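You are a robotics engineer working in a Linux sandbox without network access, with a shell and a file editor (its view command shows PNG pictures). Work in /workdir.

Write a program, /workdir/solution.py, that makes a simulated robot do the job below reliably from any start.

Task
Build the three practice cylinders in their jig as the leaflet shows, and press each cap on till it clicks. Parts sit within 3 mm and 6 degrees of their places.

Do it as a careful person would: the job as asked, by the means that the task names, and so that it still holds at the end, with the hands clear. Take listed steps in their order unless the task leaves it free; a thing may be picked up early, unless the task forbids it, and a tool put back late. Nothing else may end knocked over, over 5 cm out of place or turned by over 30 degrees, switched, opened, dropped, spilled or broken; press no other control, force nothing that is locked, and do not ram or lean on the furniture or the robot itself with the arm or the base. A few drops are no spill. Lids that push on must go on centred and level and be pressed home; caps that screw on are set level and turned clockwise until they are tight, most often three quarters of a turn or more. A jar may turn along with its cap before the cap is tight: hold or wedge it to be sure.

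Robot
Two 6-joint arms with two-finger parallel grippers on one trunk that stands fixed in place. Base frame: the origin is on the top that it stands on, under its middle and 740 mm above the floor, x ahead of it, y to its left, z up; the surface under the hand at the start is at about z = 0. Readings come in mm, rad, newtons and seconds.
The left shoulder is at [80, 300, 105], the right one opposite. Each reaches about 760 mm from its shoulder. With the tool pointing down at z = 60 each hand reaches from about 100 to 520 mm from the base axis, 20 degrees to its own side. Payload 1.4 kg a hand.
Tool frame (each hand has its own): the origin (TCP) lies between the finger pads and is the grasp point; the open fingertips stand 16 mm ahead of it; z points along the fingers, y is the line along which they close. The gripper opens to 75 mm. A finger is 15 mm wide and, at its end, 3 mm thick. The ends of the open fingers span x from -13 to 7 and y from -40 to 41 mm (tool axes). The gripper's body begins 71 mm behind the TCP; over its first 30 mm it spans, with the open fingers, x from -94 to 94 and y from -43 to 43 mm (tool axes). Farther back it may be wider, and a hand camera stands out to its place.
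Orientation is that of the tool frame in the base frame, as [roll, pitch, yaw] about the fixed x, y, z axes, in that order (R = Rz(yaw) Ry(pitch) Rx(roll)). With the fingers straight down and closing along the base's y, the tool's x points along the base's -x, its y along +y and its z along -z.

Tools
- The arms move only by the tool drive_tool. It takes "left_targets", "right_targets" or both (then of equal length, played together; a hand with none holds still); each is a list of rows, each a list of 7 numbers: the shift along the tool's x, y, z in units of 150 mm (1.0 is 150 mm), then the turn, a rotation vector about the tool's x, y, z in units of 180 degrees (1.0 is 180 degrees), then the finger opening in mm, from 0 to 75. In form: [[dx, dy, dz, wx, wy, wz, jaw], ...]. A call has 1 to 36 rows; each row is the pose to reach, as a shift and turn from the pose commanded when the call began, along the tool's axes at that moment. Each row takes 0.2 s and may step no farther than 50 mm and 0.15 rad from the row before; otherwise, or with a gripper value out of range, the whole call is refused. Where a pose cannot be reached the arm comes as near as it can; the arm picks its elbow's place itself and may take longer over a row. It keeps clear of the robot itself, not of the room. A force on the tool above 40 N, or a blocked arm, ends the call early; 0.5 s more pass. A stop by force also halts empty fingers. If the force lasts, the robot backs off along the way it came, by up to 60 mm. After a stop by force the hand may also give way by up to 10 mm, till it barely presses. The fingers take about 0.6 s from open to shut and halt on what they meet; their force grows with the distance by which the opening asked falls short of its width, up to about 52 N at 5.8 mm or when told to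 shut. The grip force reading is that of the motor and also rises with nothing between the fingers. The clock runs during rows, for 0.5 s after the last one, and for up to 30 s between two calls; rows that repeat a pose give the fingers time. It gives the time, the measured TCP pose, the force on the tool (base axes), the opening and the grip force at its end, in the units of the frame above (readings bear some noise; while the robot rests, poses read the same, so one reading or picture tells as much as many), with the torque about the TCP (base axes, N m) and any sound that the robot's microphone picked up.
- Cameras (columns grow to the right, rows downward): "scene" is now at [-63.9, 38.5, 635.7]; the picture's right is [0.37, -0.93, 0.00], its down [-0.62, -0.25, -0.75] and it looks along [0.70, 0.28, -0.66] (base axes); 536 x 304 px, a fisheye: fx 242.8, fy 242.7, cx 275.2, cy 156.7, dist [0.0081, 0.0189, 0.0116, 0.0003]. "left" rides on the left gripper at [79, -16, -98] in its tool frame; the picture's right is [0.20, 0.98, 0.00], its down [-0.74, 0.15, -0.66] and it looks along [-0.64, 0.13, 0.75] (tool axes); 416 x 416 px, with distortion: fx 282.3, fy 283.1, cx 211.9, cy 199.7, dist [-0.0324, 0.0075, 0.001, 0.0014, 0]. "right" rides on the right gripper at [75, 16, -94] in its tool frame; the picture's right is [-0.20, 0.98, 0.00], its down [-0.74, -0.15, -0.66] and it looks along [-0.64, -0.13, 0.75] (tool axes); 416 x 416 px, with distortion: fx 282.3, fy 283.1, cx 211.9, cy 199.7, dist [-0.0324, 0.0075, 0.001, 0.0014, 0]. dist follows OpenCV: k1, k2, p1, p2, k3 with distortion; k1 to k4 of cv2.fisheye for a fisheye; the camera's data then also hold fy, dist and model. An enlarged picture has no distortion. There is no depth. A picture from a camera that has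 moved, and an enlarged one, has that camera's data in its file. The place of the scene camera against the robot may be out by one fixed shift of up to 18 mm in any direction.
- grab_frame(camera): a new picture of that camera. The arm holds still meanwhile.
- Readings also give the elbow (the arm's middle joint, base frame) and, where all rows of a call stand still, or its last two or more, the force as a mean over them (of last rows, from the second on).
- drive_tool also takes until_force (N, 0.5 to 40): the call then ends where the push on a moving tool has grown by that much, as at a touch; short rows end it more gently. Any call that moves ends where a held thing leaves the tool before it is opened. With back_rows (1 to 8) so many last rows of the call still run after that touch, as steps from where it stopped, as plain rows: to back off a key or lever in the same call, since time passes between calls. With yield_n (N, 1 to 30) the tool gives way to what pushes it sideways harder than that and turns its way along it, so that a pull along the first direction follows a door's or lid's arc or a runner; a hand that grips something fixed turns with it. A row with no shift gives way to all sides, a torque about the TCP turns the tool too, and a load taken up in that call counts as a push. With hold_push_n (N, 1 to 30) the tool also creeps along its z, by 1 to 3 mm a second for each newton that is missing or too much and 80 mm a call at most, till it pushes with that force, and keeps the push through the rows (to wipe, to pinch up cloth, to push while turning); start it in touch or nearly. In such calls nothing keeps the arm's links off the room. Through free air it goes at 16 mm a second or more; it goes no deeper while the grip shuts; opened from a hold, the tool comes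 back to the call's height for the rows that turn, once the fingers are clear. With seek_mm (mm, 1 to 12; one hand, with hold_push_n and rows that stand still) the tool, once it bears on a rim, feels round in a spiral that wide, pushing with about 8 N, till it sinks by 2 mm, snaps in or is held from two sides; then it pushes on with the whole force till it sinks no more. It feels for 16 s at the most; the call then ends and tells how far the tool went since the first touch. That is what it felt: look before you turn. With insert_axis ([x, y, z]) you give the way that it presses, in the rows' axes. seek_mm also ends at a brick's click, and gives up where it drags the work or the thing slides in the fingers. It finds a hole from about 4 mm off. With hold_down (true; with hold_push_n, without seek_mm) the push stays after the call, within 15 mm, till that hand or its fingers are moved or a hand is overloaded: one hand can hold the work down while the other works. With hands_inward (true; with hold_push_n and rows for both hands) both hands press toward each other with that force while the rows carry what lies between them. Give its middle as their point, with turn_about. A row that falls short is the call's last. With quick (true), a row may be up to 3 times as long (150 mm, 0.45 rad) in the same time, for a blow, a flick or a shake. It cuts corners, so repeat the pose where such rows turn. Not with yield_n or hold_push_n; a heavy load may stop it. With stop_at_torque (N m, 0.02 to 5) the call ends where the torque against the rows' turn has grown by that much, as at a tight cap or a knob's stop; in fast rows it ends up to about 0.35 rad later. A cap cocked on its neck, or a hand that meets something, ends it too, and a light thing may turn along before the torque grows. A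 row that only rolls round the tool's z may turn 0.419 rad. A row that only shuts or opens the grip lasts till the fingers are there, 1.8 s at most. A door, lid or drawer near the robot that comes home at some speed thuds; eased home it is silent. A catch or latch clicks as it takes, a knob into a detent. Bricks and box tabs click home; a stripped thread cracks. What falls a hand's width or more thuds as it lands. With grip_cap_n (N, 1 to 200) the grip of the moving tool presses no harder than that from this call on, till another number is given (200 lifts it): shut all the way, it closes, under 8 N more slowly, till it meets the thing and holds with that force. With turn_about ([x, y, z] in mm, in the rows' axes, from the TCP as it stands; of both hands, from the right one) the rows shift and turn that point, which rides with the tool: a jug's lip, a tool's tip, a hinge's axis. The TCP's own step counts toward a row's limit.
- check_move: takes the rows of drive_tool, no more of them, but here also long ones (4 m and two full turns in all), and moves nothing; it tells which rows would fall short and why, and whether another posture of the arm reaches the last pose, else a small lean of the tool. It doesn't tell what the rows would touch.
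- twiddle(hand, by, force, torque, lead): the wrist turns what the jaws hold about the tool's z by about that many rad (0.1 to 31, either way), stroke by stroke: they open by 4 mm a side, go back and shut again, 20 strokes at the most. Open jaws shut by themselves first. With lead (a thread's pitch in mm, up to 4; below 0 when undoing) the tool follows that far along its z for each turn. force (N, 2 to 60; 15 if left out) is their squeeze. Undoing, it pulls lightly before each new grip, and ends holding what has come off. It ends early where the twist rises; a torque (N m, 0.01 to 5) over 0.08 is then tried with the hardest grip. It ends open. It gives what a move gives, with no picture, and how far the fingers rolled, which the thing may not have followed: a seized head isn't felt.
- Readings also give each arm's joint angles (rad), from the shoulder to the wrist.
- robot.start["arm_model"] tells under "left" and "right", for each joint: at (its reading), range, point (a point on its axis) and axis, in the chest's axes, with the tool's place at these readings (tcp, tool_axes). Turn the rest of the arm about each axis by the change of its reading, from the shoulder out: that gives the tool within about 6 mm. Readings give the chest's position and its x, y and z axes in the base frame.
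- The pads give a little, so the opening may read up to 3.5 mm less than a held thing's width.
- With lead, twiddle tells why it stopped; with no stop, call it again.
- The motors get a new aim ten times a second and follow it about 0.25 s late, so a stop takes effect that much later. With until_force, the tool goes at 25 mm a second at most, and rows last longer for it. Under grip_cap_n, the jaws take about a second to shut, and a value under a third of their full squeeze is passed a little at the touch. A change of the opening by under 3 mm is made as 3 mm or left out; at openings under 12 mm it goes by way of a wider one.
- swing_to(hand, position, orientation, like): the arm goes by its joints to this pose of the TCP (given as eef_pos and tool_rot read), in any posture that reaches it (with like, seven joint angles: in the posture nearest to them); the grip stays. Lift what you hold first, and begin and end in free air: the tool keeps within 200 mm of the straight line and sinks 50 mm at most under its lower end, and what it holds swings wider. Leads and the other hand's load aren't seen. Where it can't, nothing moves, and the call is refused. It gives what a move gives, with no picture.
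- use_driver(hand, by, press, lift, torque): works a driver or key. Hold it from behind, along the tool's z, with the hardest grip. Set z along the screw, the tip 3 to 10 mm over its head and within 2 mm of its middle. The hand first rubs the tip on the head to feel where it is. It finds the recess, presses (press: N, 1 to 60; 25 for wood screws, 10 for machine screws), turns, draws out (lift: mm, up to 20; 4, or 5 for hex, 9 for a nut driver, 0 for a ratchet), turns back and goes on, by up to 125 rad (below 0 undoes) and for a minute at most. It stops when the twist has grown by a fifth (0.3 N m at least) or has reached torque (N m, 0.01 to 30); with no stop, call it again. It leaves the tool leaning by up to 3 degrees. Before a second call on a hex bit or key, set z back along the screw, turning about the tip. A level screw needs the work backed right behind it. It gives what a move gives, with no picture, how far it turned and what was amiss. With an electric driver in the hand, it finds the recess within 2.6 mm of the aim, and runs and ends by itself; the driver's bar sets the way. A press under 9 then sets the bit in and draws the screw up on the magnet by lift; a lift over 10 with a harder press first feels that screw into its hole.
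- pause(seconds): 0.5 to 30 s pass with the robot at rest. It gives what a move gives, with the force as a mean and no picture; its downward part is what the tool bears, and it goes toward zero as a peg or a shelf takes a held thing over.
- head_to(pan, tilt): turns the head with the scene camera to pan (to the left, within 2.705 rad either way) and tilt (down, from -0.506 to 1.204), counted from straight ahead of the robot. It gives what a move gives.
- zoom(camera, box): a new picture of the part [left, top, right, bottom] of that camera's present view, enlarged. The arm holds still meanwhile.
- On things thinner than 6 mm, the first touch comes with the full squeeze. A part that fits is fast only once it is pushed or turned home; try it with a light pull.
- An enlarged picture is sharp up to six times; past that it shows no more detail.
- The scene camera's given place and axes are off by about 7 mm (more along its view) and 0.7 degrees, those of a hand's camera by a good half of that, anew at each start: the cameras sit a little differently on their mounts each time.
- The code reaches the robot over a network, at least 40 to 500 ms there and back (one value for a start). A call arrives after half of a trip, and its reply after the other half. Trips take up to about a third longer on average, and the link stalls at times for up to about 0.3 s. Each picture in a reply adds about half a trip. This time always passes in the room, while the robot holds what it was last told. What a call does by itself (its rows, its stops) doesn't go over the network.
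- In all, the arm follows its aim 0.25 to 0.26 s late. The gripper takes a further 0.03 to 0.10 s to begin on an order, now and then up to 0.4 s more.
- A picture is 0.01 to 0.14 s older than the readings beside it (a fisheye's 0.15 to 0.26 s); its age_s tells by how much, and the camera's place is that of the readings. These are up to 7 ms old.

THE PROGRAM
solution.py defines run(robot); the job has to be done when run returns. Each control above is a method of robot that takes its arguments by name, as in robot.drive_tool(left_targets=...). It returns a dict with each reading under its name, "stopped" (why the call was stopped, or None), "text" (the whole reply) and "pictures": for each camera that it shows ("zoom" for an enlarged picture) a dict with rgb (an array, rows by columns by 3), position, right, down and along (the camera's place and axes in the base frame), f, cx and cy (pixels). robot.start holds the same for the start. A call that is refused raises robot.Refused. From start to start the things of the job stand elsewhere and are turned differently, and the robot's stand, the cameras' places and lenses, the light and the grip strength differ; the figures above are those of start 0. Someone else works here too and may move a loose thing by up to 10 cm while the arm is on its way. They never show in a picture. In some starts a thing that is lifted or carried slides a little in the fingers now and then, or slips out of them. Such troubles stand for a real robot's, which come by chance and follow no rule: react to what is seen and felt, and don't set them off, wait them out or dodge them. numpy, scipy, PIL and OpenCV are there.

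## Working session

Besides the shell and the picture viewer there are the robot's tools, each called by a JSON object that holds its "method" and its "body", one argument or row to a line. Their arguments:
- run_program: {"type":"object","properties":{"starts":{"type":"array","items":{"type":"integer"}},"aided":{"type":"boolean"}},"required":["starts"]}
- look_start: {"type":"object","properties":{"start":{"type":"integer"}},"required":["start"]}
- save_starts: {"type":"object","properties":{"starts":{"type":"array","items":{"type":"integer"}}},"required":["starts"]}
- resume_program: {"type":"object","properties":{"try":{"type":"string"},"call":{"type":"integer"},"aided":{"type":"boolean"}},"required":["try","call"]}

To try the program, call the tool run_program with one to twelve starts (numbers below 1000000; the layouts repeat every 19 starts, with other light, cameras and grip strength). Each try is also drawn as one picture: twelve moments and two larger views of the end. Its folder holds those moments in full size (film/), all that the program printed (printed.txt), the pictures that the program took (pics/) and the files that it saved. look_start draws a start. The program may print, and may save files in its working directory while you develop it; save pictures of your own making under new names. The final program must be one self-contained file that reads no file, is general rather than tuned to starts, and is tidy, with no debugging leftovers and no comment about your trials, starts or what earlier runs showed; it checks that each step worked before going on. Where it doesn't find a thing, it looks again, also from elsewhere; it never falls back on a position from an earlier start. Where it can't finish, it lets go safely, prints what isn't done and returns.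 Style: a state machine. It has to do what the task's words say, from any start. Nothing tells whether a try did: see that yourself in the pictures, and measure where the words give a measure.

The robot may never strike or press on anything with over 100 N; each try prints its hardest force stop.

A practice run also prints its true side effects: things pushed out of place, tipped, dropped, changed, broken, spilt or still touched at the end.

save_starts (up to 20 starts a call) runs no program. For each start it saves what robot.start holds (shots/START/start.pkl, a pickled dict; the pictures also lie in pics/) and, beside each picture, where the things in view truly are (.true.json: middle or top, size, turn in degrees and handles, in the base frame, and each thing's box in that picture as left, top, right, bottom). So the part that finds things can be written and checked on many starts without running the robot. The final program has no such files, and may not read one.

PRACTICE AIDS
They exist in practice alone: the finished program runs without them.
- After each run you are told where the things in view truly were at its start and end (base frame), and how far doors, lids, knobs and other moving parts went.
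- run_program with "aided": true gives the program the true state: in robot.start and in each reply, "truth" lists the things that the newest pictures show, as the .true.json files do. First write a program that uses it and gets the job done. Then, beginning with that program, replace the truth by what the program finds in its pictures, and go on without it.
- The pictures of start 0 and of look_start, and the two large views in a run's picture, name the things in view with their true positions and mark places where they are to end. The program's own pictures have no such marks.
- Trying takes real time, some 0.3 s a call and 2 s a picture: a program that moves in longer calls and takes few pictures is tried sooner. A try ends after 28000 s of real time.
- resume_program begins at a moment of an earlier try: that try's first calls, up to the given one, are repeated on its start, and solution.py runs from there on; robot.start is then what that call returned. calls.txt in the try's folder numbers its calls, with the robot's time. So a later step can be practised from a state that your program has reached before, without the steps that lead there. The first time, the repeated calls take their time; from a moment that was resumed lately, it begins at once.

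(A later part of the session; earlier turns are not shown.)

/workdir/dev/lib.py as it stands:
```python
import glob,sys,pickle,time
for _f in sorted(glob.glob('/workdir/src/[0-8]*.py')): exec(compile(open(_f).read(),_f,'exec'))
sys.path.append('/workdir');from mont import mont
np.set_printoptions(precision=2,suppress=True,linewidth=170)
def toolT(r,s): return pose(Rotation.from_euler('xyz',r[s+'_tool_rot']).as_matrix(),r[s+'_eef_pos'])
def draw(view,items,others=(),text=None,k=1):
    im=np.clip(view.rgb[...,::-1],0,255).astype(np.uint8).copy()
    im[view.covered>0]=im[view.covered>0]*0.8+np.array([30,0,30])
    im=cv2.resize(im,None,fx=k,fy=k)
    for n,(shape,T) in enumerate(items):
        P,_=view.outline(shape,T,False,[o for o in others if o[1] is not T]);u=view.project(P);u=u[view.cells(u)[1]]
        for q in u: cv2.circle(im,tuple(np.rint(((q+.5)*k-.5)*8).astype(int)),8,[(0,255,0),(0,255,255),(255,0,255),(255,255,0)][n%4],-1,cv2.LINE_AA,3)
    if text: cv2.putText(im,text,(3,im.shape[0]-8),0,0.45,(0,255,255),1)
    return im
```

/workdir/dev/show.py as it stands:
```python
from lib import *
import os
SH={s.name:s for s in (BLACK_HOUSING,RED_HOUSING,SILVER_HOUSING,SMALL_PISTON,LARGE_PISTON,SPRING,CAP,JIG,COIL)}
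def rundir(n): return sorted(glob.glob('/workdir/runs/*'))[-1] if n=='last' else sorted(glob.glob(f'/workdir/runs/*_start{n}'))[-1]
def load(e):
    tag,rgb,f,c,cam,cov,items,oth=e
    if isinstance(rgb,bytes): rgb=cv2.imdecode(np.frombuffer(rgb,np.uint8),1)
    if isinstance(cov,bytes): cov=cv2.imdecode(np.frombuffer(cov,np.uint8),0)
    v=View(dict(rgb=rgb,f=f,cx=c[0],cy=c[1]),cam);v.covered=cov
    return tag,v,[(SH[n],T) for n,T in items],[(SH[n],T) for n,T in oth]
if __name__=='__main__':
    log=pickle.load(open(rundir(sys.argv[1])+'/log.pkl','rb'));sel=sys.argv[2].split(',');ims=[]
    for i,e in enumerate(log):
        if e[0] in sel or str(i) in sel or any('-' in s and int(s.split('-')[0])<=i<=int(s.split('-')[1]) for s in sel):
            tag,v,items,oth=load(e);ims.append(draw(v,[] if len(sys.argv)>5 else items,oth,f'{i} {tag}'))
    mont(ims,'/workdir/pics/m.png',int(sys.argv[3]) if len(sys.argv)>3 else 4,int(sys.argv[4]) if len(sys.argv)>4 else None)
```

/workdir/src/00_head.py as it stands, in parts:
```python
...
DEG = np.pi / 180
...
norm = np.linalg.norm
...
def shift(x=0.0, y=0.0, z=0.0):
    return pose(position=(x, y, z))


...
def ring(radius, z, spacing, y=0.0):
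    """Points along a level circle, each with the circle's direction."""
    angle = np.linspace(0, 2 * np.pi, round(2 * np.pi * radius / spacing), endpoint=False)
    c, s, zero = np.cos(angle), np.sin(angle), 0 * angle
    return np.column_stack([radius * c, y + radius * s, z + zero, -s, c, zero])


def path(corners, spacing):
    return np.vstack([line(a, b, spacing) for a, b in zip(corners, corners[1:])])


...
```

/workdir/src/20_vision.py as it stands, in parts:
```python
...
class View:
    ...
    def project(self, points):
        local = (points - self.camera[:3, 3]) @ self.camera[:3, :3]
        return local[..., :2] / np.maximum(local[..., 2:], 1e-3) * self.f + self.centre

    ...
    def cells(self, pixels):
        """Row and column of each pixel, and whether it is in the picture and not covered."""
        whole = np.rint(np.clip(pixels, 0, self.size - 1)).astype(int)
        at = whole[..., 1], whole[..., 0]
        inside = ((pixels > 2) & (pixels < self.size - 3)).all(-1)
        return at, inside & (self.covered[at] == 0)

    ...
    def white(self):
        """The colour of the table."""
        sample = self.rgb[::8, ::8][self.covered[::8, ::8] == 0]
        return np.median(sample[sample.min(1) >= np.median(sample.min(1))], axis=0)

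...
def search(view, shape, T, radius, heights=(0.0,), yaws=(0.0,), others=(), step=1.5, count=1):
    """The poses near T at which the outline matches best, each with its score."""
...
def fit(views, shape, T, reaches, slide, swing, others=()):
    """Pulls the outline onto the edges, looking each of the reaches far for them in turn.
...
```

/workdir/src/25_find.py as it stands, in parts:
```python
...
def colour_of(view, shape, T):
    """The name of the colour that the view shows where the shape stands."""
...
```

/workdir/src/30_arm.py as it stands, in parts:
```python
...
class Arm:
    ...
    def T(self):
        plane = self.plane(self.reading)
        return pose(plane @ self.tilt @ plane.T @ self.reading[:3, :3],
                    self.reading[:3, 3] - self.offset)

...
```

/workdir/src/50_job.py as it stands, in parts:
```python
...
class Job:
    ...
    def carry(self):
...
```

```bash
cd /workdir/dev; python3 show.py 48 31,40 2 416; cp ../pics/m.png ../pics/m1.png; python3 show.py 44 63 1 416; python3 -c "
import cv2,numpy as np
a=cv2.imread('../pics/m1.png');b=cv2.imread('../pics/m.png');cv2.imwrite('../pics/m.png',np.hstack([a,b]))"; grep "parts survey" ../runs/016_start44/notes.txt | cut -c1-420; dmesg 2>/dev/null | tail -3
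```

```text
[8]  parts survey #7 [('cap', 224, -130, 0.77), ('cap', 205, -445, 0.76), ('cap', 226, -233, 0.76), ('red housing', 381, -279, 0.68), ('large piston', 479, 84, 0.67), ('black housing', 428, -49, 0.59), ('spring', 301, -347, 0.58), ('spring', 484, -312, 0.57), ('large piston', 163, -41, 0.51), ('small piston', 403, 82, 0.49), ('spring', 510, -196, 0.49), ('silver housing', 382, 226, 0.45), ('small piston', 582, 76, 0.
[236]  parts survey #71 [('cap', 204, -446, 0.76), ('cap', 225, -234, 0.75), ('cap', 223, -131, 0.75), ('large piston', 478, 83, 0.71), ('spring', 300, -348, 0.57), ('spring', 509, -197, 0.48), ('spring', 483, -313, 0.46), ('small piston', 579, 75, 0.33)]
```

View /workdir/pics/m.png

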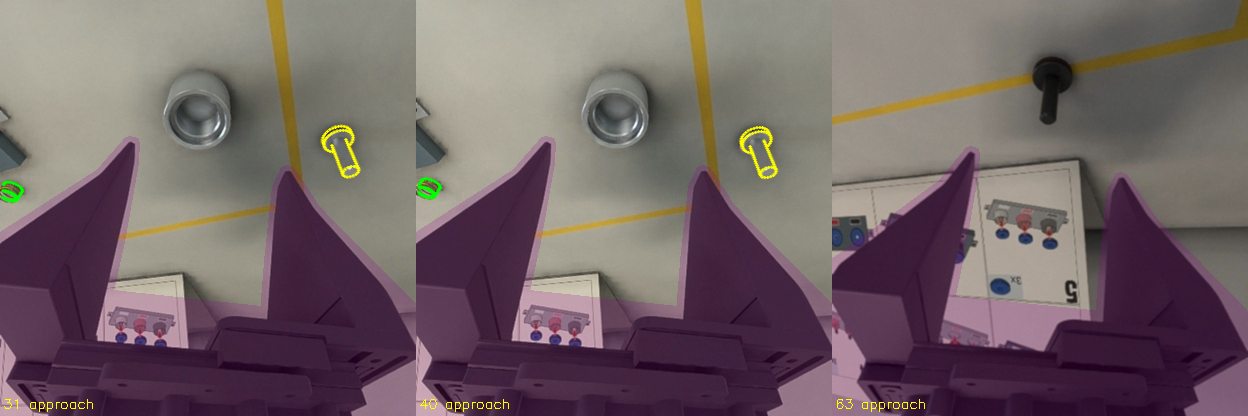

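```bash
cd /workdir/dev; cat > data.py <<'E'
from show import *
import re
def approaches(pat='01[4-9]*'):
    for d in sorted(glob.glob('/workdir/runs/'+pat)):
        if not os.path.exists(d+'/log.pkl'): continue
        log=pickle.load(open(d+'/log.pkl','rb'));cur=None
        for l in open(d+'/notes.txt'):
            m=re.search(r'===== (.*?) of the .*?\[ *([-\d.]+) +([-\d.]+) *\]',l)
            if m: cur=SH[m[1]],np.array([float(m[2]),float(m[3]),0])
            m=re.search(r'parts approach #(\d+)',l)
            if m: yield d[-7:],int(m[1]),cur[0],cur[1],load(log[int(m[1])])
def rgb_of(view,shape,T):
    points = np.vstack([ring((inner + outer) / 2, z0 + share * (z1 - z0), 1.5)[:, :3] for inner, outer, z0, z1 in shape.solids for share in (0.25, 0.75)])
    at, shown = view.cells(view.project(carry(T, points)))
    return np.median(view.rgb[at][shown], axis=0) / view.white()
E
cat > t_app.py <<'E'
from data import *
S={}
for d,i,shape,pl,(tag,v,items,oth) in approaches():
    g=search(v,shape,shift(*pl),27,(-8,0,8),step=1.5)[0]
    f=fit([v],shape,g[1],(2.5,2,1.5,1.2),6,3*DEG)
    found=any(s is shape and norm(T[:2,3]-pl[:2])<30 for s,T in items)
    c=rgb_of(v,shape,f.T);S.setdefault(shape.name,[]).append([g[0],f.support,*c,c[2]/c[0]])
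    if not found or f.support<0.75 or colour_of(v,shape,f.T)!=shape.colour: print(d,i,shape.name,found,round(g[0],2),round(f.support,2),(f.T[:3,3]-pl).round(0),c,colour_of(v,shape,f.T))
for k,x in S.items(): print(k,len(x),np.min(x,0),np.median(x,0),np.max(x,0))
E
python3 t_app.py
```

```text
start43 19 black housing False 0.2 0.24 [ 0. 27.  8.] [0.45 0.46 0.45] silver
start43 358 spring True 0.73 0.58 [-2. -3.  6.] [0.53 0.41 0.19] brass
start51 19 silver housing True 0.71 0.69 [ 2.  0. -4.] [0.73 0.75 0.78] silver
start51 39 large piston True 0.74 0.63 [-3. -1.  5.] [0.13 0.15 0.16] black
start51 114 spring True 0.63 0.72 [ 6. -1. -7.] [0.64 0.47 0.16] brass
start51 135 spring True 0.73 0.66 [-3.  1.  7.] [0.56 0.44 0.23] brass
start51 144 spring True 0.73 0.6 [-4.  4.  7.] [0.5  0.42 0.29] brass
start51 153 spring True 0.75 0.58 [-1.  2.  7.] [0.49 0.4  0.23] brass
start51 162 spring True 0.77 0.64 [1. 0. 7.] [0.49 0.4  0.24] brass
start51 167 spring True 0.7 0.66 [ 1. -3.  6.] [0.64 0.52 0.3 ] brass
start52 73 spring True 0.61 0.65 [ 2. -3. -1.] [0.42 0.32 0.17] brass
start52 83 spring True 0.66 0.72 [ 4. -1. -6.] [0.51 0.4  0.16] brass
start52 93 spring True 0.68 0.71 [-1. -1. -1.] [0.55 0.43 0.24] brass
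start55 79 spring True 0.71 0.74 [ 11. -12.  -6.] [0.48 0.4  0.17] brass
start42 20 black housing True 0.65 0.72 [-1.  0. -2.] [0.21 0.21 0.21] black
start42 35 silver housing True 0.64 0.69 [ 1. -0. -5.] [0.77 0.8  0.84] silver
start42 81 spring True 0.66 0.74 [-4. -1.  7.] [0.62 0.49 0.23] brass
start42 91 spring True 0.65 0.61 [-7.  7.  6.] [0.64 0.51 0.25] brass
start42 103 spring True 0.66 0.68 [-6. -0.  6.] [0.62 0.49 0.29] brass
start44 19 black housing True 0.62 0.72 [ 1. -1. -1.] [0.19 0.2  0.21] black
start44 30 silver housing True 0.69 0.7 [-4. -1.  1.] [0.71 0.75 0.79] silver
start44 34 silver housing True 0.55 0.67 [ 4. -4. -2.] [0.71 0.75 0.81] silver
start44 63 large piston False 0.69 0.51 [-3. -1.  2.] [0.14 0.14 0.14] black
start44 82 spring True 0.6 0.72 [-2.  6.  4.] [0.54 0.44 0.22] brass
start44 101 spring True 0.6 0.67 [ 7. -3. -6.] [0.44 0.35 0.19] brass
start45 65 large piston False 0.15 0.15 [ 3. -5. 10.] [0.81 0.82 0.81] silver
start47 101 spring True 0.75 0.72 [-3.  1.  7.] [0.58 0.45 0.18] brass
start48 31 silver housing False 0.73 0.62 [ -0. -10.   6.] [0.7  0.73 0.77] silver
start48 40 silver housing False 0.74 0.69 [  2. -12.   2.] [0.71 0.74 0.78] silver
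start48 83 large piston True 0.7 0.64 [-7.  1.  3.] [0.18 0.17 0.19] black
start48 104 spring True 0.7 0.7 [-0.  4.  6.] [0.61 0.49 0.23] brass
start70 93 spring True 0.73 0.74 [-7.  4.  6.] [0.47 0.38 0.17] brass
start70 106 spring True 0.65 0.68 [-4. -0.  5.] [0.46 0.36 0.16] brass
start71 81 spring True 0.68 0.63 [ 3. -2. -1.] [0.5  0.39 0.19] brass
red housing 11 [0.72 0.8  0.69 0.19 0.26 0.36] [0.74 0.83 0.76 0.21 0.3  0.39] [0.82 0.89 0.97 0.26 0.38 0.42]
black housing 12 [0.2  0.24 0.18 0.18 0.18 0.99] [0.7  0.79 0.21 0.21 0.21 1.03] [0.78 0.86 0.45 0.46 0.45 1.09]
silver housing 13 [0.55 0.62 0.62 0.65 0.7  1.03] [0.69 0.75 0.71 0.75 0.78 1.09] [0.74 0.83 0.77 0.8  0.84 1.14]
large piston 29 [0.15 0.15 0.11 0.11 0.11 0.98] [0.71 0.88 0.16 0.17 0.17 1.05] [0.83 0.95 0.81 0.82 0.81 1.2 ]
small piston 12 [0.55 0.78 0.52 0.54 0.56 1.06] [0.63 0.86 0.58 0.61 0.64 1.11] [0.68 0.9  0.78 0.8  0.86 1.15]
spring 37 [0.49 0.58 0.42 0.32 0.16 0.25] [0.68 0.74 0.56 0.44 0.21 0.38] [0.77 0.9  0.65 0.52 0.3  0.57]
cap 37 [0.65 0.78 0.19 0.35 0.69 2.  ] [0.75 0.93 0.26 0.47 0.9  3.36] [0.82 0.99 0.48 0.63 1.01 3.92]
```

```bash
cd /workdir; ls; wc -l src/*; cat build.sh; cat src/00_head.py src/10_shapes.py
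```

```text
__pycache__
backup_012.py
backup_016.py
build.sh
dbg.py
dev
dev_base.py
exp.py
exp2.py
exp3.py
mont.py
pics
rect.py
runs
shots
solution.py
src
start0
   98 src/00_head.py
  183 src/10_shapes.py
  218 src/20_vision.py
  169 src/25_find.py
  212 src/30_arm.py
  144 src/40_plan.py
  487 src/50_job.py
 1511 total
#!/bin/bash
# ./build.sh [extra files]: concatenate sources (+ experiments) into solution.py
cd /workdir; cat src/[0-8]*.py "$@" > solution.py; python3 -m py_compile solution.py && wc -l solution.py
"""Builds the three practice cylinders in their jig.

The leaflet's order is kept: housings, pistons, springs, caps. The scene camera finds the jig and
the parts roughly. Every grasp and every insertion is then guided by the hand's own camera, which
fits the known outlines of the parts and of the jig to the edges in its pictures.
Lengths are in mm, angles in rad, poses are 4 x 4 matrices.
"""
import re
from collections import Counter
from dataclasses import dataclass
from functools import cache
from itertools import permutations, product

import cv2
import numpy as np
from scipy.spatial.transform import Rotation

UP = np.array([0.0, 0.0, 1.0])
DEG = np.pi / 180
inv = np.linalg.inv
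norm = np.linalg.norm


# ---------------------------------------------------------------- geometry

def pose(rotation=np.eye(3), position=(0, 0, 0)):
    T = np.eye(4)
    T[:3, :3], T[:3, 3] = rotation, position
    return T


def shift(x=0.0, y=0.0, z=0.0):
    return pose(position=(x, y, z))


def turn(vector):
    return Rotation.from_rotvec(vector).as_matrix()


def turn_of(rotation):
    return Rotation.from_matrix(rotation).as_rotvec()


def turn_onto(a, b):
    """The least rotation that takes the unit vector a to b."""
    axis = np.cross(a, b)
    return turn(axis / max(norm(axis), 1e-12) * np.arctan2(norm(axis), a @ b))


def carry(T, points):
    return np.asarray(points, float) @ T[:3, :3].T + T[:3, 3]


def wrap(angle):
    return (angle + np.pi) % (2 * np.pi) - np.pi


def tilt_of(T):
    return np.arccos(np.clip(T[2, 2], -1, 1))


def upright(T, place):
    """The pose T, stood up straight at place."""
    return pose(turn_onto(T[:3, 2], UP) @ T[:3, :3], place)


def tool_rotation(yaw, lean):
    """Fingers down, heading along yaw, and their tips swung ahead by lean."""
    return turn(yaw * UP) @ turn([0, -lean, 0]) @ np.diag([-1.0, 1.0, -1.0])


def heading(T):
    return np.arctan2(-T[0, 1], T[1, 1])


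def line(a, b, spacing):
    """Points along a straight edge, each with the edge's direction."""
    a, b = np.array(a, float), np.array(b, float)
    count = max(1, round(norm(b - a) / spacing))
    along = (np.arange(count)[:, None] + 0.5) / count
    return np.hstack([a + along * (b - a), np.tile((b - a) / norm(b - a), (count, 1))])


def ring(radius, z, spacing, y=0.0):
    """Points along a level circle, each with the circle's direction."""
    angle = np.linspace(0, 2 * np.pi, round(2 * np.pi * radius / spacing), endpoint=False)
    c, s, zero = np.cos(angle), np.sin(angle), 0 * angle
    return np.column_stack([radius * c, y + radius * s, z + zero, -s, c, zero])


def path(corners, spacing):
    return np.vstack([line(a, b, spacing) for a, b in zip(corners, corners[1:])])


def rectangle(x0, x1, y0, y1, z, spacing):
    return path([(x0, y0, z), (x1, y0, z), (x1, y1, z), (x0, y1, z), (x0, y0, z)], spacing)


# ---------------------------------------------------------------- what the things look like

@dataclass(frozen=True)
class Round:
    """A turned part. Its frame sits in the middle of its foot, with z up its axis."""
    name: str
    colour: str
    radius: float
    height: float
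    rings: tuple        # plain edges: (radius, z)
    fine_rings: tuple   # edges that only show from close by
    walls: tuple        # outer walls: (radius, z0, z1)
    solids: tuple       # tubes that fill it: (inner radius, outer radius, z0, z1)
    grip_width: float
    grip_z: float       # the fingertips' height over its foot in a grasp

    def edges(self, eye, fine=True):
        """The edges that show from the point eye, as rows of point and direction."""
        spacing = 1.2 if fine else 2.0
        rows = [ring(r, z, spacing) for r, z in self.rings + (self.fine_rings if fine else ())]
        for r, z0, z1 in self.walls:
            spread = np.arccos(min(1.0, r / max(norm(eye[:2]), 1e-6)))
            for angle in np.arctan2(eye[1], eye[0]) + np.array([-spread, spread]):
                x, y = r * np.cos(angle), r * np.sin(angle)
                rows.append(line((x, y, z0), (x, y, z1), spacing))
        rows = np.vstack(rows)
        return rows[~self.hides(rows[:, :3], eye, -0.12)]

    def hides(self, points, eye, margin):
        """Which of the points lie behind this part, grown by margin, as seen from eye."""
        ray = eye - points
        rise = np.where(abs(ray[:, 2]) < 1e-6, 1e-6, ray[:, 2])
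        a = (ray[:, :2] ** 2).sum(1) + 1e-9
        b = (ray[:, :2] * points[:, :2]).sum(1)
        c = (points[:, :2] ** 2).sum(1)
        hidden = np.zeros(len(points), bool)
        for inner, outer, z0, z1 in self.solids:
            ends = (np.array([[z0 - margin], [z1 + margin]]) - points[:, 2]) / rise
            t0, t1 = np.sort(np.clip(ends, 0, 1), axis=0)
            t = np.array([t0, t1, np.clip(-b / a, t0, t1)])
            square = a * t * t + 2 * b * t + c
            hidden |= ((t1 > t0) & (square[2] < (outer + margin) ** 2)
                       & (square.max(0) > max(inner - margin, 0) ** 2 * (inner > 0)))
        return hidden

    def gaps(self, points):
        """How far each of the points is from this part."""
        radius, z = norm(points[:, :2], axis=1), points[:, 2]
        return np.min([np.hypot(np.maximum(radius - outer, 0), z - np.clip(z, z0, z1))
                       for _, outer, z0, z1 in self.solids], axis=0)


def housing(colour, bore):
    return Round(
        f"{colour} housing", colour, 20, 26,
        rings=((19.95, 25.4), (19.95, 0.8), (17.55, 26), (bore, 20)),
        fine_rings=((19.4, 26), (16.75, 25.2), (16.75, 21), (bore + 1, 21), (bore, 3)),
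        walls=((19.95, 0.8, 25.4),),
        solids=((bore, 19.95, 0.8, 20), (bore + 1, 19.95, 0.8, 21), (16.75, 19.95, 21, 25.2),
                (17.55, 19.4, 21, 26), (0, 19.2, 0, 3)),
        grip_width=40, grip_z=10)


def piston(size, colour, radius):
    return Round(
        f"{size} piston", colour, radius, 38,
        rings=((radius, 5.5), (radius, 0.8), (4.95, 36.8)),
        fine_rings=((radius - 0.5, 6), (radius, 2), (radius, 3.8), (4.95, 6), (3.75, 38)),
        walls=((4.95, 6, 36.8),),
        solids=((0, radius, 0.8, 5.5), (0, radius - 0.5, 0, 6), (0, 4.95, 6, 36.8),
                (0, 3.75, 6, 38)),
        grip_width=10, grip_z=23)


BLACK_HOUSING, RED_HOUSING = housing("black", 10.45), housing("red", 12.95)
SILVER_HOUSING = housing("silver", 12.95)
HOUSINGS = (BLACK_HOUSING, RED_HOUSING, SILVER_HOUSING)
SMALL_PISTON, LARGE_PISTON = piston("small", "silver", 9.95), piston("large", "black", 12.45)
SPRING = Round(
    "spring", "brass", 8, 12,
    rings=((7.9, 11), (7.9, 1), (6.5, 11)), fine_rings=(), walls=((7.8, 1, 11),),
    solids=((6.5, 7.8, 1, 11),), grip_width=16, grip_z=3)
CAP = Round(
    "cap", "blue", 20.2, 13.5,
    rings=((20.15, 12.5), (20.15, 4.95), (5.55, 13.5)),
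    fine_rings=((19.0, 13.5), (5.55, 1.1), (16.5, 1.0)), walls=((20.15, 4.95, 12.5),),
    solids=((5.55, 20.15, 4.95, 12.5), (5.55, 19.0, 4.95, 13.5), (5.55, 16.5, 1.0, 4.95)),
    grip_width=40, grip_z=6)


class Coil:
    """The spring's wire itself, for an exact fit from close by."""
    name = "coil"
    RADIUS, WIRE = 7.2, 0.7
    TURNS, HEIGHTS = (0, 1, 4, 5), (0.7, 1.3, 10.7, 11.3)

    def __init__(self):
        self.turns = np.linspace(0, self.TURNS[-1], 300)
        angles = 2 * np.pi * self.turns
        self.outward = np.column_stack([np.cos(angles), np.sin(angles), 0 * angles])
        heights = np.interp(self.turns, self.TURNS, self.HEIGHTS)
        self.core = self.RADIUS * self.outward + heights[:, None] * UP

    def edges(self, eye, fine=True):
        """The wire's two flanks, where they stand against the background."""
        turns, outward, core = self.turns, self.outward, self.core
        along = np.gradient(core, axis=0)
        across = np.cross(along, core - eye)
        radial, axial = (across * outward).sum(1, keepdims=True), across[:, 2:]
        flank = self.WIRE * np.where(abs(radial) > abs(axial), outward, UP)
        points = np.vstack([core + flank, core - flank])
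        rays = (points - eye) / norm(points - eye, axis=1, keepdims=True)
        miss = ((core - eye) ** 2).sum(1) - (rays @ (core - eye).T) ** 2
        elsewhere = abs(np.tile(turns, 2)[:, None] - turns) > 0.12
        clear = ~(elsewhere & (miss < 0.85 ** 2)).any(1)
        return np.hstack([points, np.vstack([along, along])])[clear]


class Jig:
    """The plate with its three pockets. Its frame sits on the table under the middle pocket,
    with x from the labels to the pockets."""
    name = "jig"
    TOP, FLOOR = 12.0, 6.0
    NEAR, FAR, END = -47.0, 33.0, 105.0
    POCKET, POCKETS = 20.75, (70.0, 0.0, -70.0)
    LABEL_X = -35.1

    def edges(self, eye, fine=True):
        spacing = 2.5 if fine else 4.0
        near, far, end, top, x = self.NEAR, self.FAR, self.END, self.TOP, self.LABEL_X
        rows = [rectangle(near, far, -end, end, top, spacing)]
        if eye[0] < near - 10:
            rows.append(line((near, -end, 0), (near, end, 0), spacing))
        for y in self.POCKETS:
            rows.append(ring(self.POCKET, top, spacing, y))
            rows.append(rectangle(x - 7, x + 7, y - 16, y + 16, top + 0.2, spacing * 0.6))
            if fine and y >= 0:
                rows.append(rectangle(x - 5.5, x + 5.5, y - 14.5, y + 14.5, top + 0.2, spacing))
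        return np.vstack(rows)

    def hides(self, points, eye, margin):
        """Which of the points lie behind the plate or in a pocket's shade, as seen from eye."""
        share = (self.TOP - points[:, 2:]) / np.maximum(eye[2] - points[:, 2:], 1e-6)
        x, y, _ = (points + share * (eye - points)).T
        plate = (x > self.NEAR - margin) & (x < self.FAR + margin) & (abs(y) < self.END + margin)
        solid = np.all([np.hypot(x, y - at) > self.POCKET - margin for at in self.POCKETS], axis=0)
        return (share[:, 0] > 0) & plate & solid

    def gaps(self, points):
        """How far each of the points is from the plate and its screw tabs."""
        boxes = (((self.NEAR, -self.END, -20), (self.FAR, self.END, self.TOP)),
                 ((-16, -self.END - 14, -20), (2, self.END + 14, 6)))
        return np.min([norm(points - np.clip(points, *box), axis=1) for box in boxes], axis=0)


class Fingers:
    """The two fingers, in the tool's frame. Corners are given for the finger on the side of +y,
    counted from its pad."""
    TIP = ((6, 0, 16), (6, 2.7, 16), (-5.2, 0, 16), (-5.2, 2.7, 16))
    KNEE = ((7.6, 0, -13.5), (7.6, 6.9, -13.5), (-30.5, 0, -13.5), (-30.5, 6.9, -13.5))
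    ROOT = ((14, 2, -71), (14, 27, -71), (-80, 2, -71), (-80, 27, -71))
    OUTLINE = ((-30.5, 0, -13.5), (-5.2, 0, 16), (6, 0, 16), (6, 2.7, 16), (7.6, 6.9, -13.5),
               (10.5, 13, -33.5))

    def __init__(self, opening):
        self.opening = opening

    def both(self, corners):
        return [(np.array(corners, float) + (0, self.opening / 2, 0)) * (1, side, 1)
                for side in (1, -1)]

    def edges(self, eye, fine=True):
        return np.vstack([path(corners, 1.0) for corners in self.both(self.OUTLINE)])

    def hulls(self):
        """Convex pieces that cover the fingers and the gripper's body."""
        body = [(x, y, z) for x in (16, -94) for y in (-90, 90) for z in (-66, -85)]
        return self.both(self.TIP + self.KNEE) + self.both(self.KNEE + self.ROOT) + [np.array(body)]


JIG, COIL = Jig(), Coil()
```

```bash
cd /workdir; cat src/20_vision.py src/25_find.py
```

```text
# ---------------------------------------------------------------- fitting outlines to pictures

def camera_pose(picture):
    axes = np.column_stack([picture["right"], picture["down"], picture["along"]])
    return pose(Rotation.from_matrix(axes).as_matrix(), picture["position"])


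class View:
    """An undistorted picture with its camera's pose; covered marks where the robot is in it."""
    BINS = 12

    def __init__(self, picture, camera):
        self.rgb = np.asarray(picture["rgb"])[..., :3].astype(np.float32)
        self.f, self.centre = picture["f"], np.array([picture["cx"], picture["cy"]])
        self.camera = camera
        self.size = np.array(self.rgb.shape[1::-1])
        self.covered = np.zeros(self.rgb.shape[:2], np.uint8)
        self.blurs, self.responses = {}, {}

    def cover(self, hulls, margin):
        for corners in hulls:
            corners = corners[self.depth(corners) > 5]
            if len(corners) > 2:
                hull = cv2.convexHull(np.clip(self.project(corners), -2e4, 2e4).astype(np.int32))
                cv2.fillConvexPoly(self.covered, hull, 1)
                cv2.polylines(self.covered, [hull], True, 1, 2 * margin + 1)

    def depth(self, points):
        return (points - self.camera[:3, 3]) @ self.camera[:3, 2]

    def project(self, points):
        local = (points - self.camera[:3, 3]) @ self.camera[:3, :3]
        return local[..., :2] / np.maximum(local[..., 2:], 1e-3) * self.f + self.centre

    def on_plane(self, pixels, z):
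        """Where the rays through these pixels meet the level z."""
        flat = (np.asarray(pixels, float) - self.centre) / self.f
        rays = np.concatenate([flat, np.ones_like(flat[..., :1])], -1) @ self.camera[:3, :3].T
        eye = self.camera[:3, 3]
        return eye + rays * (z - eye[2]) / np.minimum(rays[..., 2:], -1e-3)

    def pixel_size(self, point):
        return max(self.depth(point), 1.0) / self.f

    def cells(self, pixels):
        """Row and column of each pixel, and whether it is in the picture and not covered."""
        whole = np.rint(np.clip(pixels, 0, self.size - 1)).astype(int)
        at = whole[..., 1], whole[..., 0]
        inside = ((pixels > 2) & (pixels < self.size - 3)).all(-1)
        return at, inside & (self.covered[at] == 0)

    def blurred(self, sigma):
        sigma = round(sigma * 2.5) / 2.5
        if sigma not in self.blurs:
            self.blurs[sigma] = cv2.GaussianBlur(self.rgb, (0, 0), sigma)
        return self.blurs[sigma]

    def slopes(self, sigma):
        """The colours' slopes along the columns and rows, and their size in plain areas."""
        image = self.blurred(sigma)
        dx, dy = (cv2.Sobel(image, -1, *order) / 8 for order in ((1, 0), (0, 1)))
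        return dx, dy, max(float(np.median(np.sqrt((dx * dx + dy * dy).sum(2)))), 0.25)

    def grain(self):
        if "grain" not in self.responses:
            self.responses["grain"] = self.slopes(0.8)[2]
        return self.responses["grain"]

    def white(self):
        """The colour of the table."""
        sample = self.rgb[::8, ::8][self.covered[::8, ::8] == 0]
        return np.median(sample[sample.min(1) >= np.median(sample.min(1))], axis=0)

    def yellow(self):
        """Where the picture is yellow, as brass and the tape on the table are."""
        red, green, blue = np.moveaxis(self.blurred(0.8) / self.white(), 2, 0)
        return (blue < 0.62 * red) & (green > 0.58 * red) & (red > 0.08)

    def response(self, slack):
        """For each direction of an edge's normal: how plainly such an edge lies within slack
        pixels, from 0 to 1."""
        if slack not in self.responses:
            dx, dy, plain = self.slopes(1.0 + 0.2 * slack)
            angles = np.arange(self.BINS) * np.pi / self.BINS
            across = [norm(dx * np.float32(np.cos(a)) + dy * np.float32(np.sin(a)), axis=2)
                      for a in angles]
            disc = cv2.getStructuringElement(cv2.MORPH_ELLIPSE, (2 * slack + 1,) * 2)
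            maps = []
            for k in range(self.BINS):
                clear = np.maximum(across[k] - 1.5 * across[k - self.BINS // 2] - 0.5 * plain, 0)
                spread = cv2.dilate(clear / (clear + 3 * plain), disc)
                maps.append(cv2.GaussianBlur(spread, (0, 0), 0.3 + 0.5 * slack))
            self.responses[slack] = np.array(maps)
        return self.responses[slack]

    def outline(self, shape, T, fine, others=()):
        """The points of the shape's edges that show here, and their normals in the picture."""
        eye = self.camera[:3, 3]
        rows = shape.edges(carry(inv(T), eye), fine)
        points, directions = carry(T, rows[:, :3]), rows[:, 3:] @ T[:3, :3].T
        keep = np.ones(len(points), bool)
        for other, place in others:
            back = inv(place)
            keep &= ~other.hides(carry(back, points), carry(back, eye), 0.6)
        points, directions = points[keep], directions[keep]
        along = self.project(points + 0.1 * directions) - self.project(points)
        along /= np.maximum(norm(along, axis=1, keepdims=True), 1e-9)
        return points, np.column_stack([-along[:, 1], along[:, 0]])

    def bins(self, normals):
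        angles = np.arctan2(normals[:, 1], normals[:, 0])
        return np.rint(angles * self.BINS / np.pi).astype(int) % self.BINS

    def nearest_edges(self, pixels, normals, reach):
        """How far along each normal the likeliest edge lies, and its weight (0 for none)."""
        image = self.blurred(max(0.8, reach / 6))
        steps = np.arange(-np.ceil(reach) - 1, np.ceil(reach) + 1.1, 0.5)
        across = pixels[:, None] + steps[:, None] * normals[:, None]
        sideways = (normals[:, ::-1] * (1.5, -1.5))[:, None]
        profile = sum(cv2.remap(image, (across + k * sideways).astype(np.float32), None,
                                cv2.INTER_CUBIC, borderMode=cv2.BORDER_REPLICATE)
                      for k in (-1, 0, 1)) / 3
        slope = norm(profile[:, 2:] - profile[:, :-2], axis=2)
        before, here, after, steps = slope[:, :-2], slope[:, 1:-1], slope[:, 2:], steps[2:-2]
        floor = 1.6 * self.grain()
        peaks = (here >= after) & (here > before) & (here > floor)
        merit = peaks * np.sqrt(here) * np.exp(-1.4 * (steps / reach) ** 2)
        best = np.arange(len(pixels)), merit.argmax(1)
        a, b, c = before[best], here[best], after[best]
        offset = steps[best[1]] + 0.25 * (a - c) / np.minimum(a - 2 * b + c, -1e-6)
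        return offset, peaks[best] * b / (b + 2 * floor)


@dataclass
class Fit:
    """A pose from pictures. support: the share of the plain edges in view that are there;
    seen: how many points of them were in view; spread: how loosely its place is fixed."""
    T: np.ndarray
    support: float = 0.0
    seen: int = 0
    spread: float = np.inf
    closeness: float = 0.0


def match_score(view, shape, T, offsets, slack, others=()):
    """How well the shape's outline lies on edges when it is moved by each of the offsets."""
    points, normals = view.outline(shape, T, False, others)
    at, shown = view.cells(view.project(points + offsets[:, None]))
    total = (view.response(slack)[(view.bins(normals), *at)] * shown).sum(1)
    count = shown.sum(1)
    return total / (0.8 * count + 0.2 * len(points) + 1)


def search(view, shape, T, radius, heights=(0.0,), yaws=(0.0,), others=(), step=1.5, count=1):
    """The poses near T at which the outline matches best, each with its score."""
    grid = np.mgrid[-radius:radius + 1e-6:step, -radius:radius + 1e-6:step].reshape(2, -1).T
    grid = np.column_stack([grid, np.zeros(len(grid))])[norm(grid, axis=1) <= radius + step]
    sight = T[:3, 3] - view.camera[:3, 3]
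    offsets = np.vstack([grid + sight * z / min(sight[2], -1.0) for z in heights])
    slack = int(np.clip(round(0.6 * step / view.pixel_size(T[:3, 3])), 1, 6))
    turned = [T @ pose(turn(yaw * UP)) for yaw in yaws]
    scores = np.array([match_score(view, shape, S, offsets, slack, others) for S in turned])
    found = []
    for _ in range(count):
        i, k = np.unravel_index(scores.argmax(), scores.shape)
        found.append((scores[i, k], shift(*offsets[k]) @ turned[i]))
        scores[:, np.tile(norm(grid - grid[k % len(grid)], axis=1) < 3 * step, len(heights))] = 0
    return found


def fit(views, shape, T, reaches, slide, swing, others=()):
    """Pulls the outline onto the edges, looking each of the reaches far for them in turn.
    slide and swing tell how far the pose may plausibly be from T, per axis."""
    start, firmness = T, np.diag(1 / np.r_[np.ones(3) * slide, np.ones(3) * swing] ** 2)
    for reach in reaches:
        rows, misses, weights, scales = [], [], [], []
        for view in views:
            points, normals = view.outline(shape, T, reach < 1.1, others)
            shown = view.cells(view.project(points))[1]
            if shown.sum() < 5:
                continue
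            points, normals = points[shown], normals[shown]
            pixels, size = view.project(points), view.pixel_size(points.mean(0))
            offset, weight = view.nearest_edges(pixels, normals, max(reach / size, 1.8))
            radial = ((pixels - view.centre) * normals).sum(1) / view.f
            push = np.column_stack([normals, -radial]) @ view.camera[:3, :3].T
            push *= (view.f / view.depth(points))[:, None]
            rows.append(np.hstack([push, np.cross(points - T[:3, 3], push)]))
            misses.append(offset)
            weights.append(weight)
            scales.append(np.full(len(offset), max(0.35 * reach / size, 0.5)))
        if not rows:
            return Fit(T)
        J, miss, weight, scale = map(np.concatenate, (rows, misses, weights, scales))
        drift = np.r_[T[:3, 3] - start[:3, 3], turn_of(T[:3, :3] @ start[:3, :3].T)]
        step = np.zeros(6)
        for _ in range(4):
            w = weight / (1 + ((miss - J @ step) / scale) ** 2) / (3 * scale) ** 2
            normal = J.T @ (J * w[:, None]) + firmness
            step = np.linalg.solve(normal, J.T @ (w * miss) - firmness @ drift)
        T = pose(turn(step[3:]) @ T[:3, :3], T[:3, 3] + step[:3])
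    gaps = np.concatenate([edge_gaps(view, shape, T, others) for view in views])
    count = max(len(gaps), 1)
    spread = np.sqrt(np.linalg.eigvalsh(inv(normal)[:3, :3])[-1])
    return Fit(T, (gaps < 1).sum() / count, len(gaps), spread, np.exp(-4 * gaps ** 2).sum() / count)


def edge_gaps(view, shape, T, others):
    """For each point of the plain outline in view: how far off the next edge is; 1 is near."""
    points, normals = view.outline(shape, T, False, others)
    shown = view.cells(view.project(points))[1]
    if not shown.any():
        return np.zeros(0)
    near = max(0.35 / view.pixel_size(points[shown].mean(0)), 0.9)
    offset, weight = view.nearest_edges(view.project(points[shown]), normals[shown], 2.5 * near)
    return np.where(weight > 0.4, abs(offset) / near, np.inf)


# ---------------------------------------------------------------- finding things on the bench

BENCH = np.array([(60.0, -520.0), (650.0, 480.0)])


@dataclass(eq=False)
class Part:
    """A loose part, and how sure the sighting of it is."""
    shape: Round
    T: np.ndarray
    merit: float = 1.0

    @property
    def place(self):
        return self.T[:3, 3] * (1, 1, 0)


def off_bench(point):
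    return norm(point[:2] - np.clip(point[:2], *BENCH))


def colour_of(view, shape, T):
    """The name of the colour that the view shows where the shape stands."""
    points = np.vstack([ring((inner + outer) / 2, z0 + share * (z1 - z0), 1.5)[:, :3]
                        for inner, outer, z0, z1 in shape.solids for share in (0.25, 0.75)])
    at, shown = view.cells(view.project(carry(T, points)))
    if shown.sum() < 10:
        return None
    red, green, blue = np.median(view.rgb[at][shown], axis=0) / view.white()
    if red > 1.9 * green:
        return "red"
    if blue > 1.8 * red:
        return "blue"
    if blue < 0.72 * red and green > 0.7 * red:
        return "brass"
    if 0.85 * red < blue < 1.35 * red:
        return "black" if green < 0.46 else "silver"
    return None


def scan(view, shape):
    """Places on the table where the upright shape may stand."""
    patch, pad, (width, height) = 2 * int(0.05 * view.f), 130, view.size
    shown = np.pad(view.covered == 0, pad).astype(np.float32)
    maps = np.pad(view.response(2), ((0, 0), (pad, pad), (pad, pad))) * shown
    scores = np.zeros((height // 2, width // 2), np.float32)
    for row in range(0, height - 1, patch):
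        for column in range(0, width - 1, patch):
            block = scores[row // 2:(row + patch) // 2, column // 2:(column + patch) // 2]
            middle = np.array([column, row]) + block.shape[::-1]
            foot = view.on_plane(middle, 0)
            if off_bench(foot) > 60 or view.pixel_size(foot) > 1.2:
                continue
            points, normals = view.outline(shape, shift(*foot), False)
            offsets = np.clip(np.rint(view.project(points) - middle).astype(int), -pad, pad)
            total, count = np.zeros_like(block), np.zeros_like(block)
            for (left, top), k in zip(offsets + (column + pad, row + pad), view.bins(normals)):
                window = np.s_[top:top + 2 * block.shape[0]:2, left:left + 2 * block.shape[1]:2]
                total += maps[k][window]
                count += shown[window]
            block[:] = total / (0.7 * count + 0.3 * len(points))
    rows, columns = np.nonzero((scores > 0.42) & (scores == cv2.dilate(scores, np.ones((7, 7)))))
    places = view.on_plane(2 * np.column_stack([columns, rows]), 0)
    return [place for place in places if not off_bench(place)]


def find_parts(views, jig):
    """The upright parts on the table, the surest first."""
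    found = []
    for view, outline in product(views, (RED_HOUSING, CAP, SMALL_PISTON, LARGE_PISTON, SPRING)):
        kinds = {shape.colour: shape for shape in (HOUSINGS if outline in HOUSINGS else [outline])}
        for place in scan(view, outline):
            shape = kinds.get(colour_of(view, outline, shift(*place)))
            if shape is None or JIG.gaps(carry(inv(jig), [place]))[0] == 0:
                continue
            score, guess = search(view, shape, shift(*place), 4, step=1)[0]
            seen = fit([view], shape, guess, (1.6, 1.4, 1.2), 4, DEG)
            share = seen.seen / len(view.outline(shape, seen.T, False)[0])
            if seen.support > 0.55 and share > 0.5:
                found.append(Part(shape, seen.T, score * seen.support * share))
    parts = []
    for part in sorted(found, key=lambda part: -part.merit):
        if all(norm(part.place - other.place) > 0.8 * (part.shape.radius + other.shape.radius)
               for other in parts):
            parts.append(part)
    return parts


def find_jig(views):
    """The jig, wherever it is in these views of the bench."""
    guesses = [guess for view, y in product(views, np.arange(-240, 241, 120))
               if view.cells(view.project(np.array([330.0, y, 0])))[1]
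               for guess in search(view, JIG, shift(330, y), 120, step=8,
                                   yaws=np.arange(-15, 16, 5) * DEG)]
    guesses.sort(key=lambda guess: -guess[0])
    swing = np.array([0.3, 0.3, 5]) * DEG
    return max((fit(views, JIG, T, (10, 8, 6, 4, 3, 2, 1.5, 1.2), 20, swing)
                for _, T in guesses[:4]), key=lambda found: found.support)


class Clutter:
    """Whatever a view shows on the table besides tape and the known things. One view does not
    tell how high it stands, so it counts for less the higher a point passes it."""

    def __init__(self, view, things):
        dx, dy, plain = view.slopes(1.2)
        sharp = norm(np.hypot(dx, dy), axis=2) > max(6 * plain, 0.04 * norm(view.white()))
        ignored = cv2.dilate(view.yellow().astype(np.uint8) | view.covered, np.ones((9, 9)))
        pixels = np.argwhere(sharp & (ignored == 0))
        for (shape, T), z in product(things, range(0, 45, 6)):
            pixels = pixels[shape.gaps(carry(inv(T), view.on_plane(pixels[:, ::-1], z))) > 4.5]
        free = np.ones_like(view.covered)
        free[tuple(pixels.T)] = 0
        self.view, self.room = view, np.minimum(cv2.distanceTransform(free, cv2.DIST_L2, 3), 99)

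    def gaps(self, points):
        at, _ = self.view.cells(self.view.project(points))
        return 1.5 + self.room[at] * abs(self.view.depth(points)) / self.view.f + points[:, 2] / 8


def locate_spring(view, T, radius, swing, others):
    """The same for a spring, whose turns look alike: its wire has to cover all that is brass."""
    scale = min(view.pixel_size(T[:3, 3]) / 0.3, 1.0)
    gains = cv2.resize(np.where(view.yellow(), 1.0, view.covered - 1.0).astype(np.float32), None,
                       fx=scale, fy=scale, interpolation=cv2.INTER_AREA)
    gains = np.pad(gains, 100)
    eye = view.camera[:3, 3]

    def match(S, reach):
        """The most brass that the wire covers within reach of S, and the pose where it does."""
        core, size = carry(S, COIL.core), view.pixel_size(S[:3, 3]) / scale
        for other, place in others:
            core = core[~other.hides(carry(inv(place), core), carry(inv(place), eye), 0)]
        pixels = np.rint((view.project(core) + 0.5) * scale + 99.5).astype(int)
        border, reach = round(COIL.WIRE / size - 0.25), round(reach / size)
        if not len(core):
            return 0, S
        low, high = pixels.min(0) - border, pixels.max(0) + border + 1
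        if (low < reach).any() or (high + reach > gains.shape[::-1]).any():
            return 0, S
        wire = np.zeros((high - low)[::-1], np.float32)
        wire[tuple((pixels - low).T[::-1])] = 1
        wire = cv2.dilate(wire, cv2.getStructuringElement(cv2.MORPH_ELLIPSE, (2 * border + 1,) * 2))
        window = gains[low[1] - reach:high[1] + reach, low[0] - reach:high[0] + reach]
        _, best, _, at = cv2.minMaxLoc(cv2.matchTemplate(window, wire, cv2.TM_CCORR))
        return best, shift(*view.camera[:3, :2] @ (np.array(at) - reach) * size) @ S

    middle = carry(T, 6 * UP)
    sight = (middle - eye) / norm(middle - eye)
    across = np.cross(sight, T[:3, 2]) / norm(np.cross(sight, T[:3, 2]))
    starts = [match(pose(turn(tilt * swing * across) @ T[:3, :3] @ turn(phase * UP),
                         middle + depth * radius * sight) @ shift(z=-6), radius)
              for depth, tilt, phase in product((-0.7, -0.35, 0, 0.35, 0.7), range(-2, 3),
                                                np.arange(0, 360, 45) * DEG)]
    starts.sort(key=lambda start: -start[0])
    fits = [fit([view], COIL, S, (0.5, 0.4, 0.3, 0.3), 4, np.array([swing, swing, 20 * DEG]),
                others) for _, S in starts[:10]]
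    return max(fits, key=lambda found: match(found.T, 0.3)[0] * (1 + found.closeness))


def locate(view, shape, T, radius, swing, others=()):
    """The exact pose of a part that a close view shows within radius of T."""
    if shape is SPRING:
        return locate_spring(view, T, radius, swing, others)
    heights = np.array([-0.5, 0, 0.5]) * radius
    _, guess = search(view, shape, T, radius, heights, others=others, step=0.75)[0]
    return fit([view], shape, guess, (2, 1.5, 1, 0.7, 0.5, 0.4), 5, swing, others)
```

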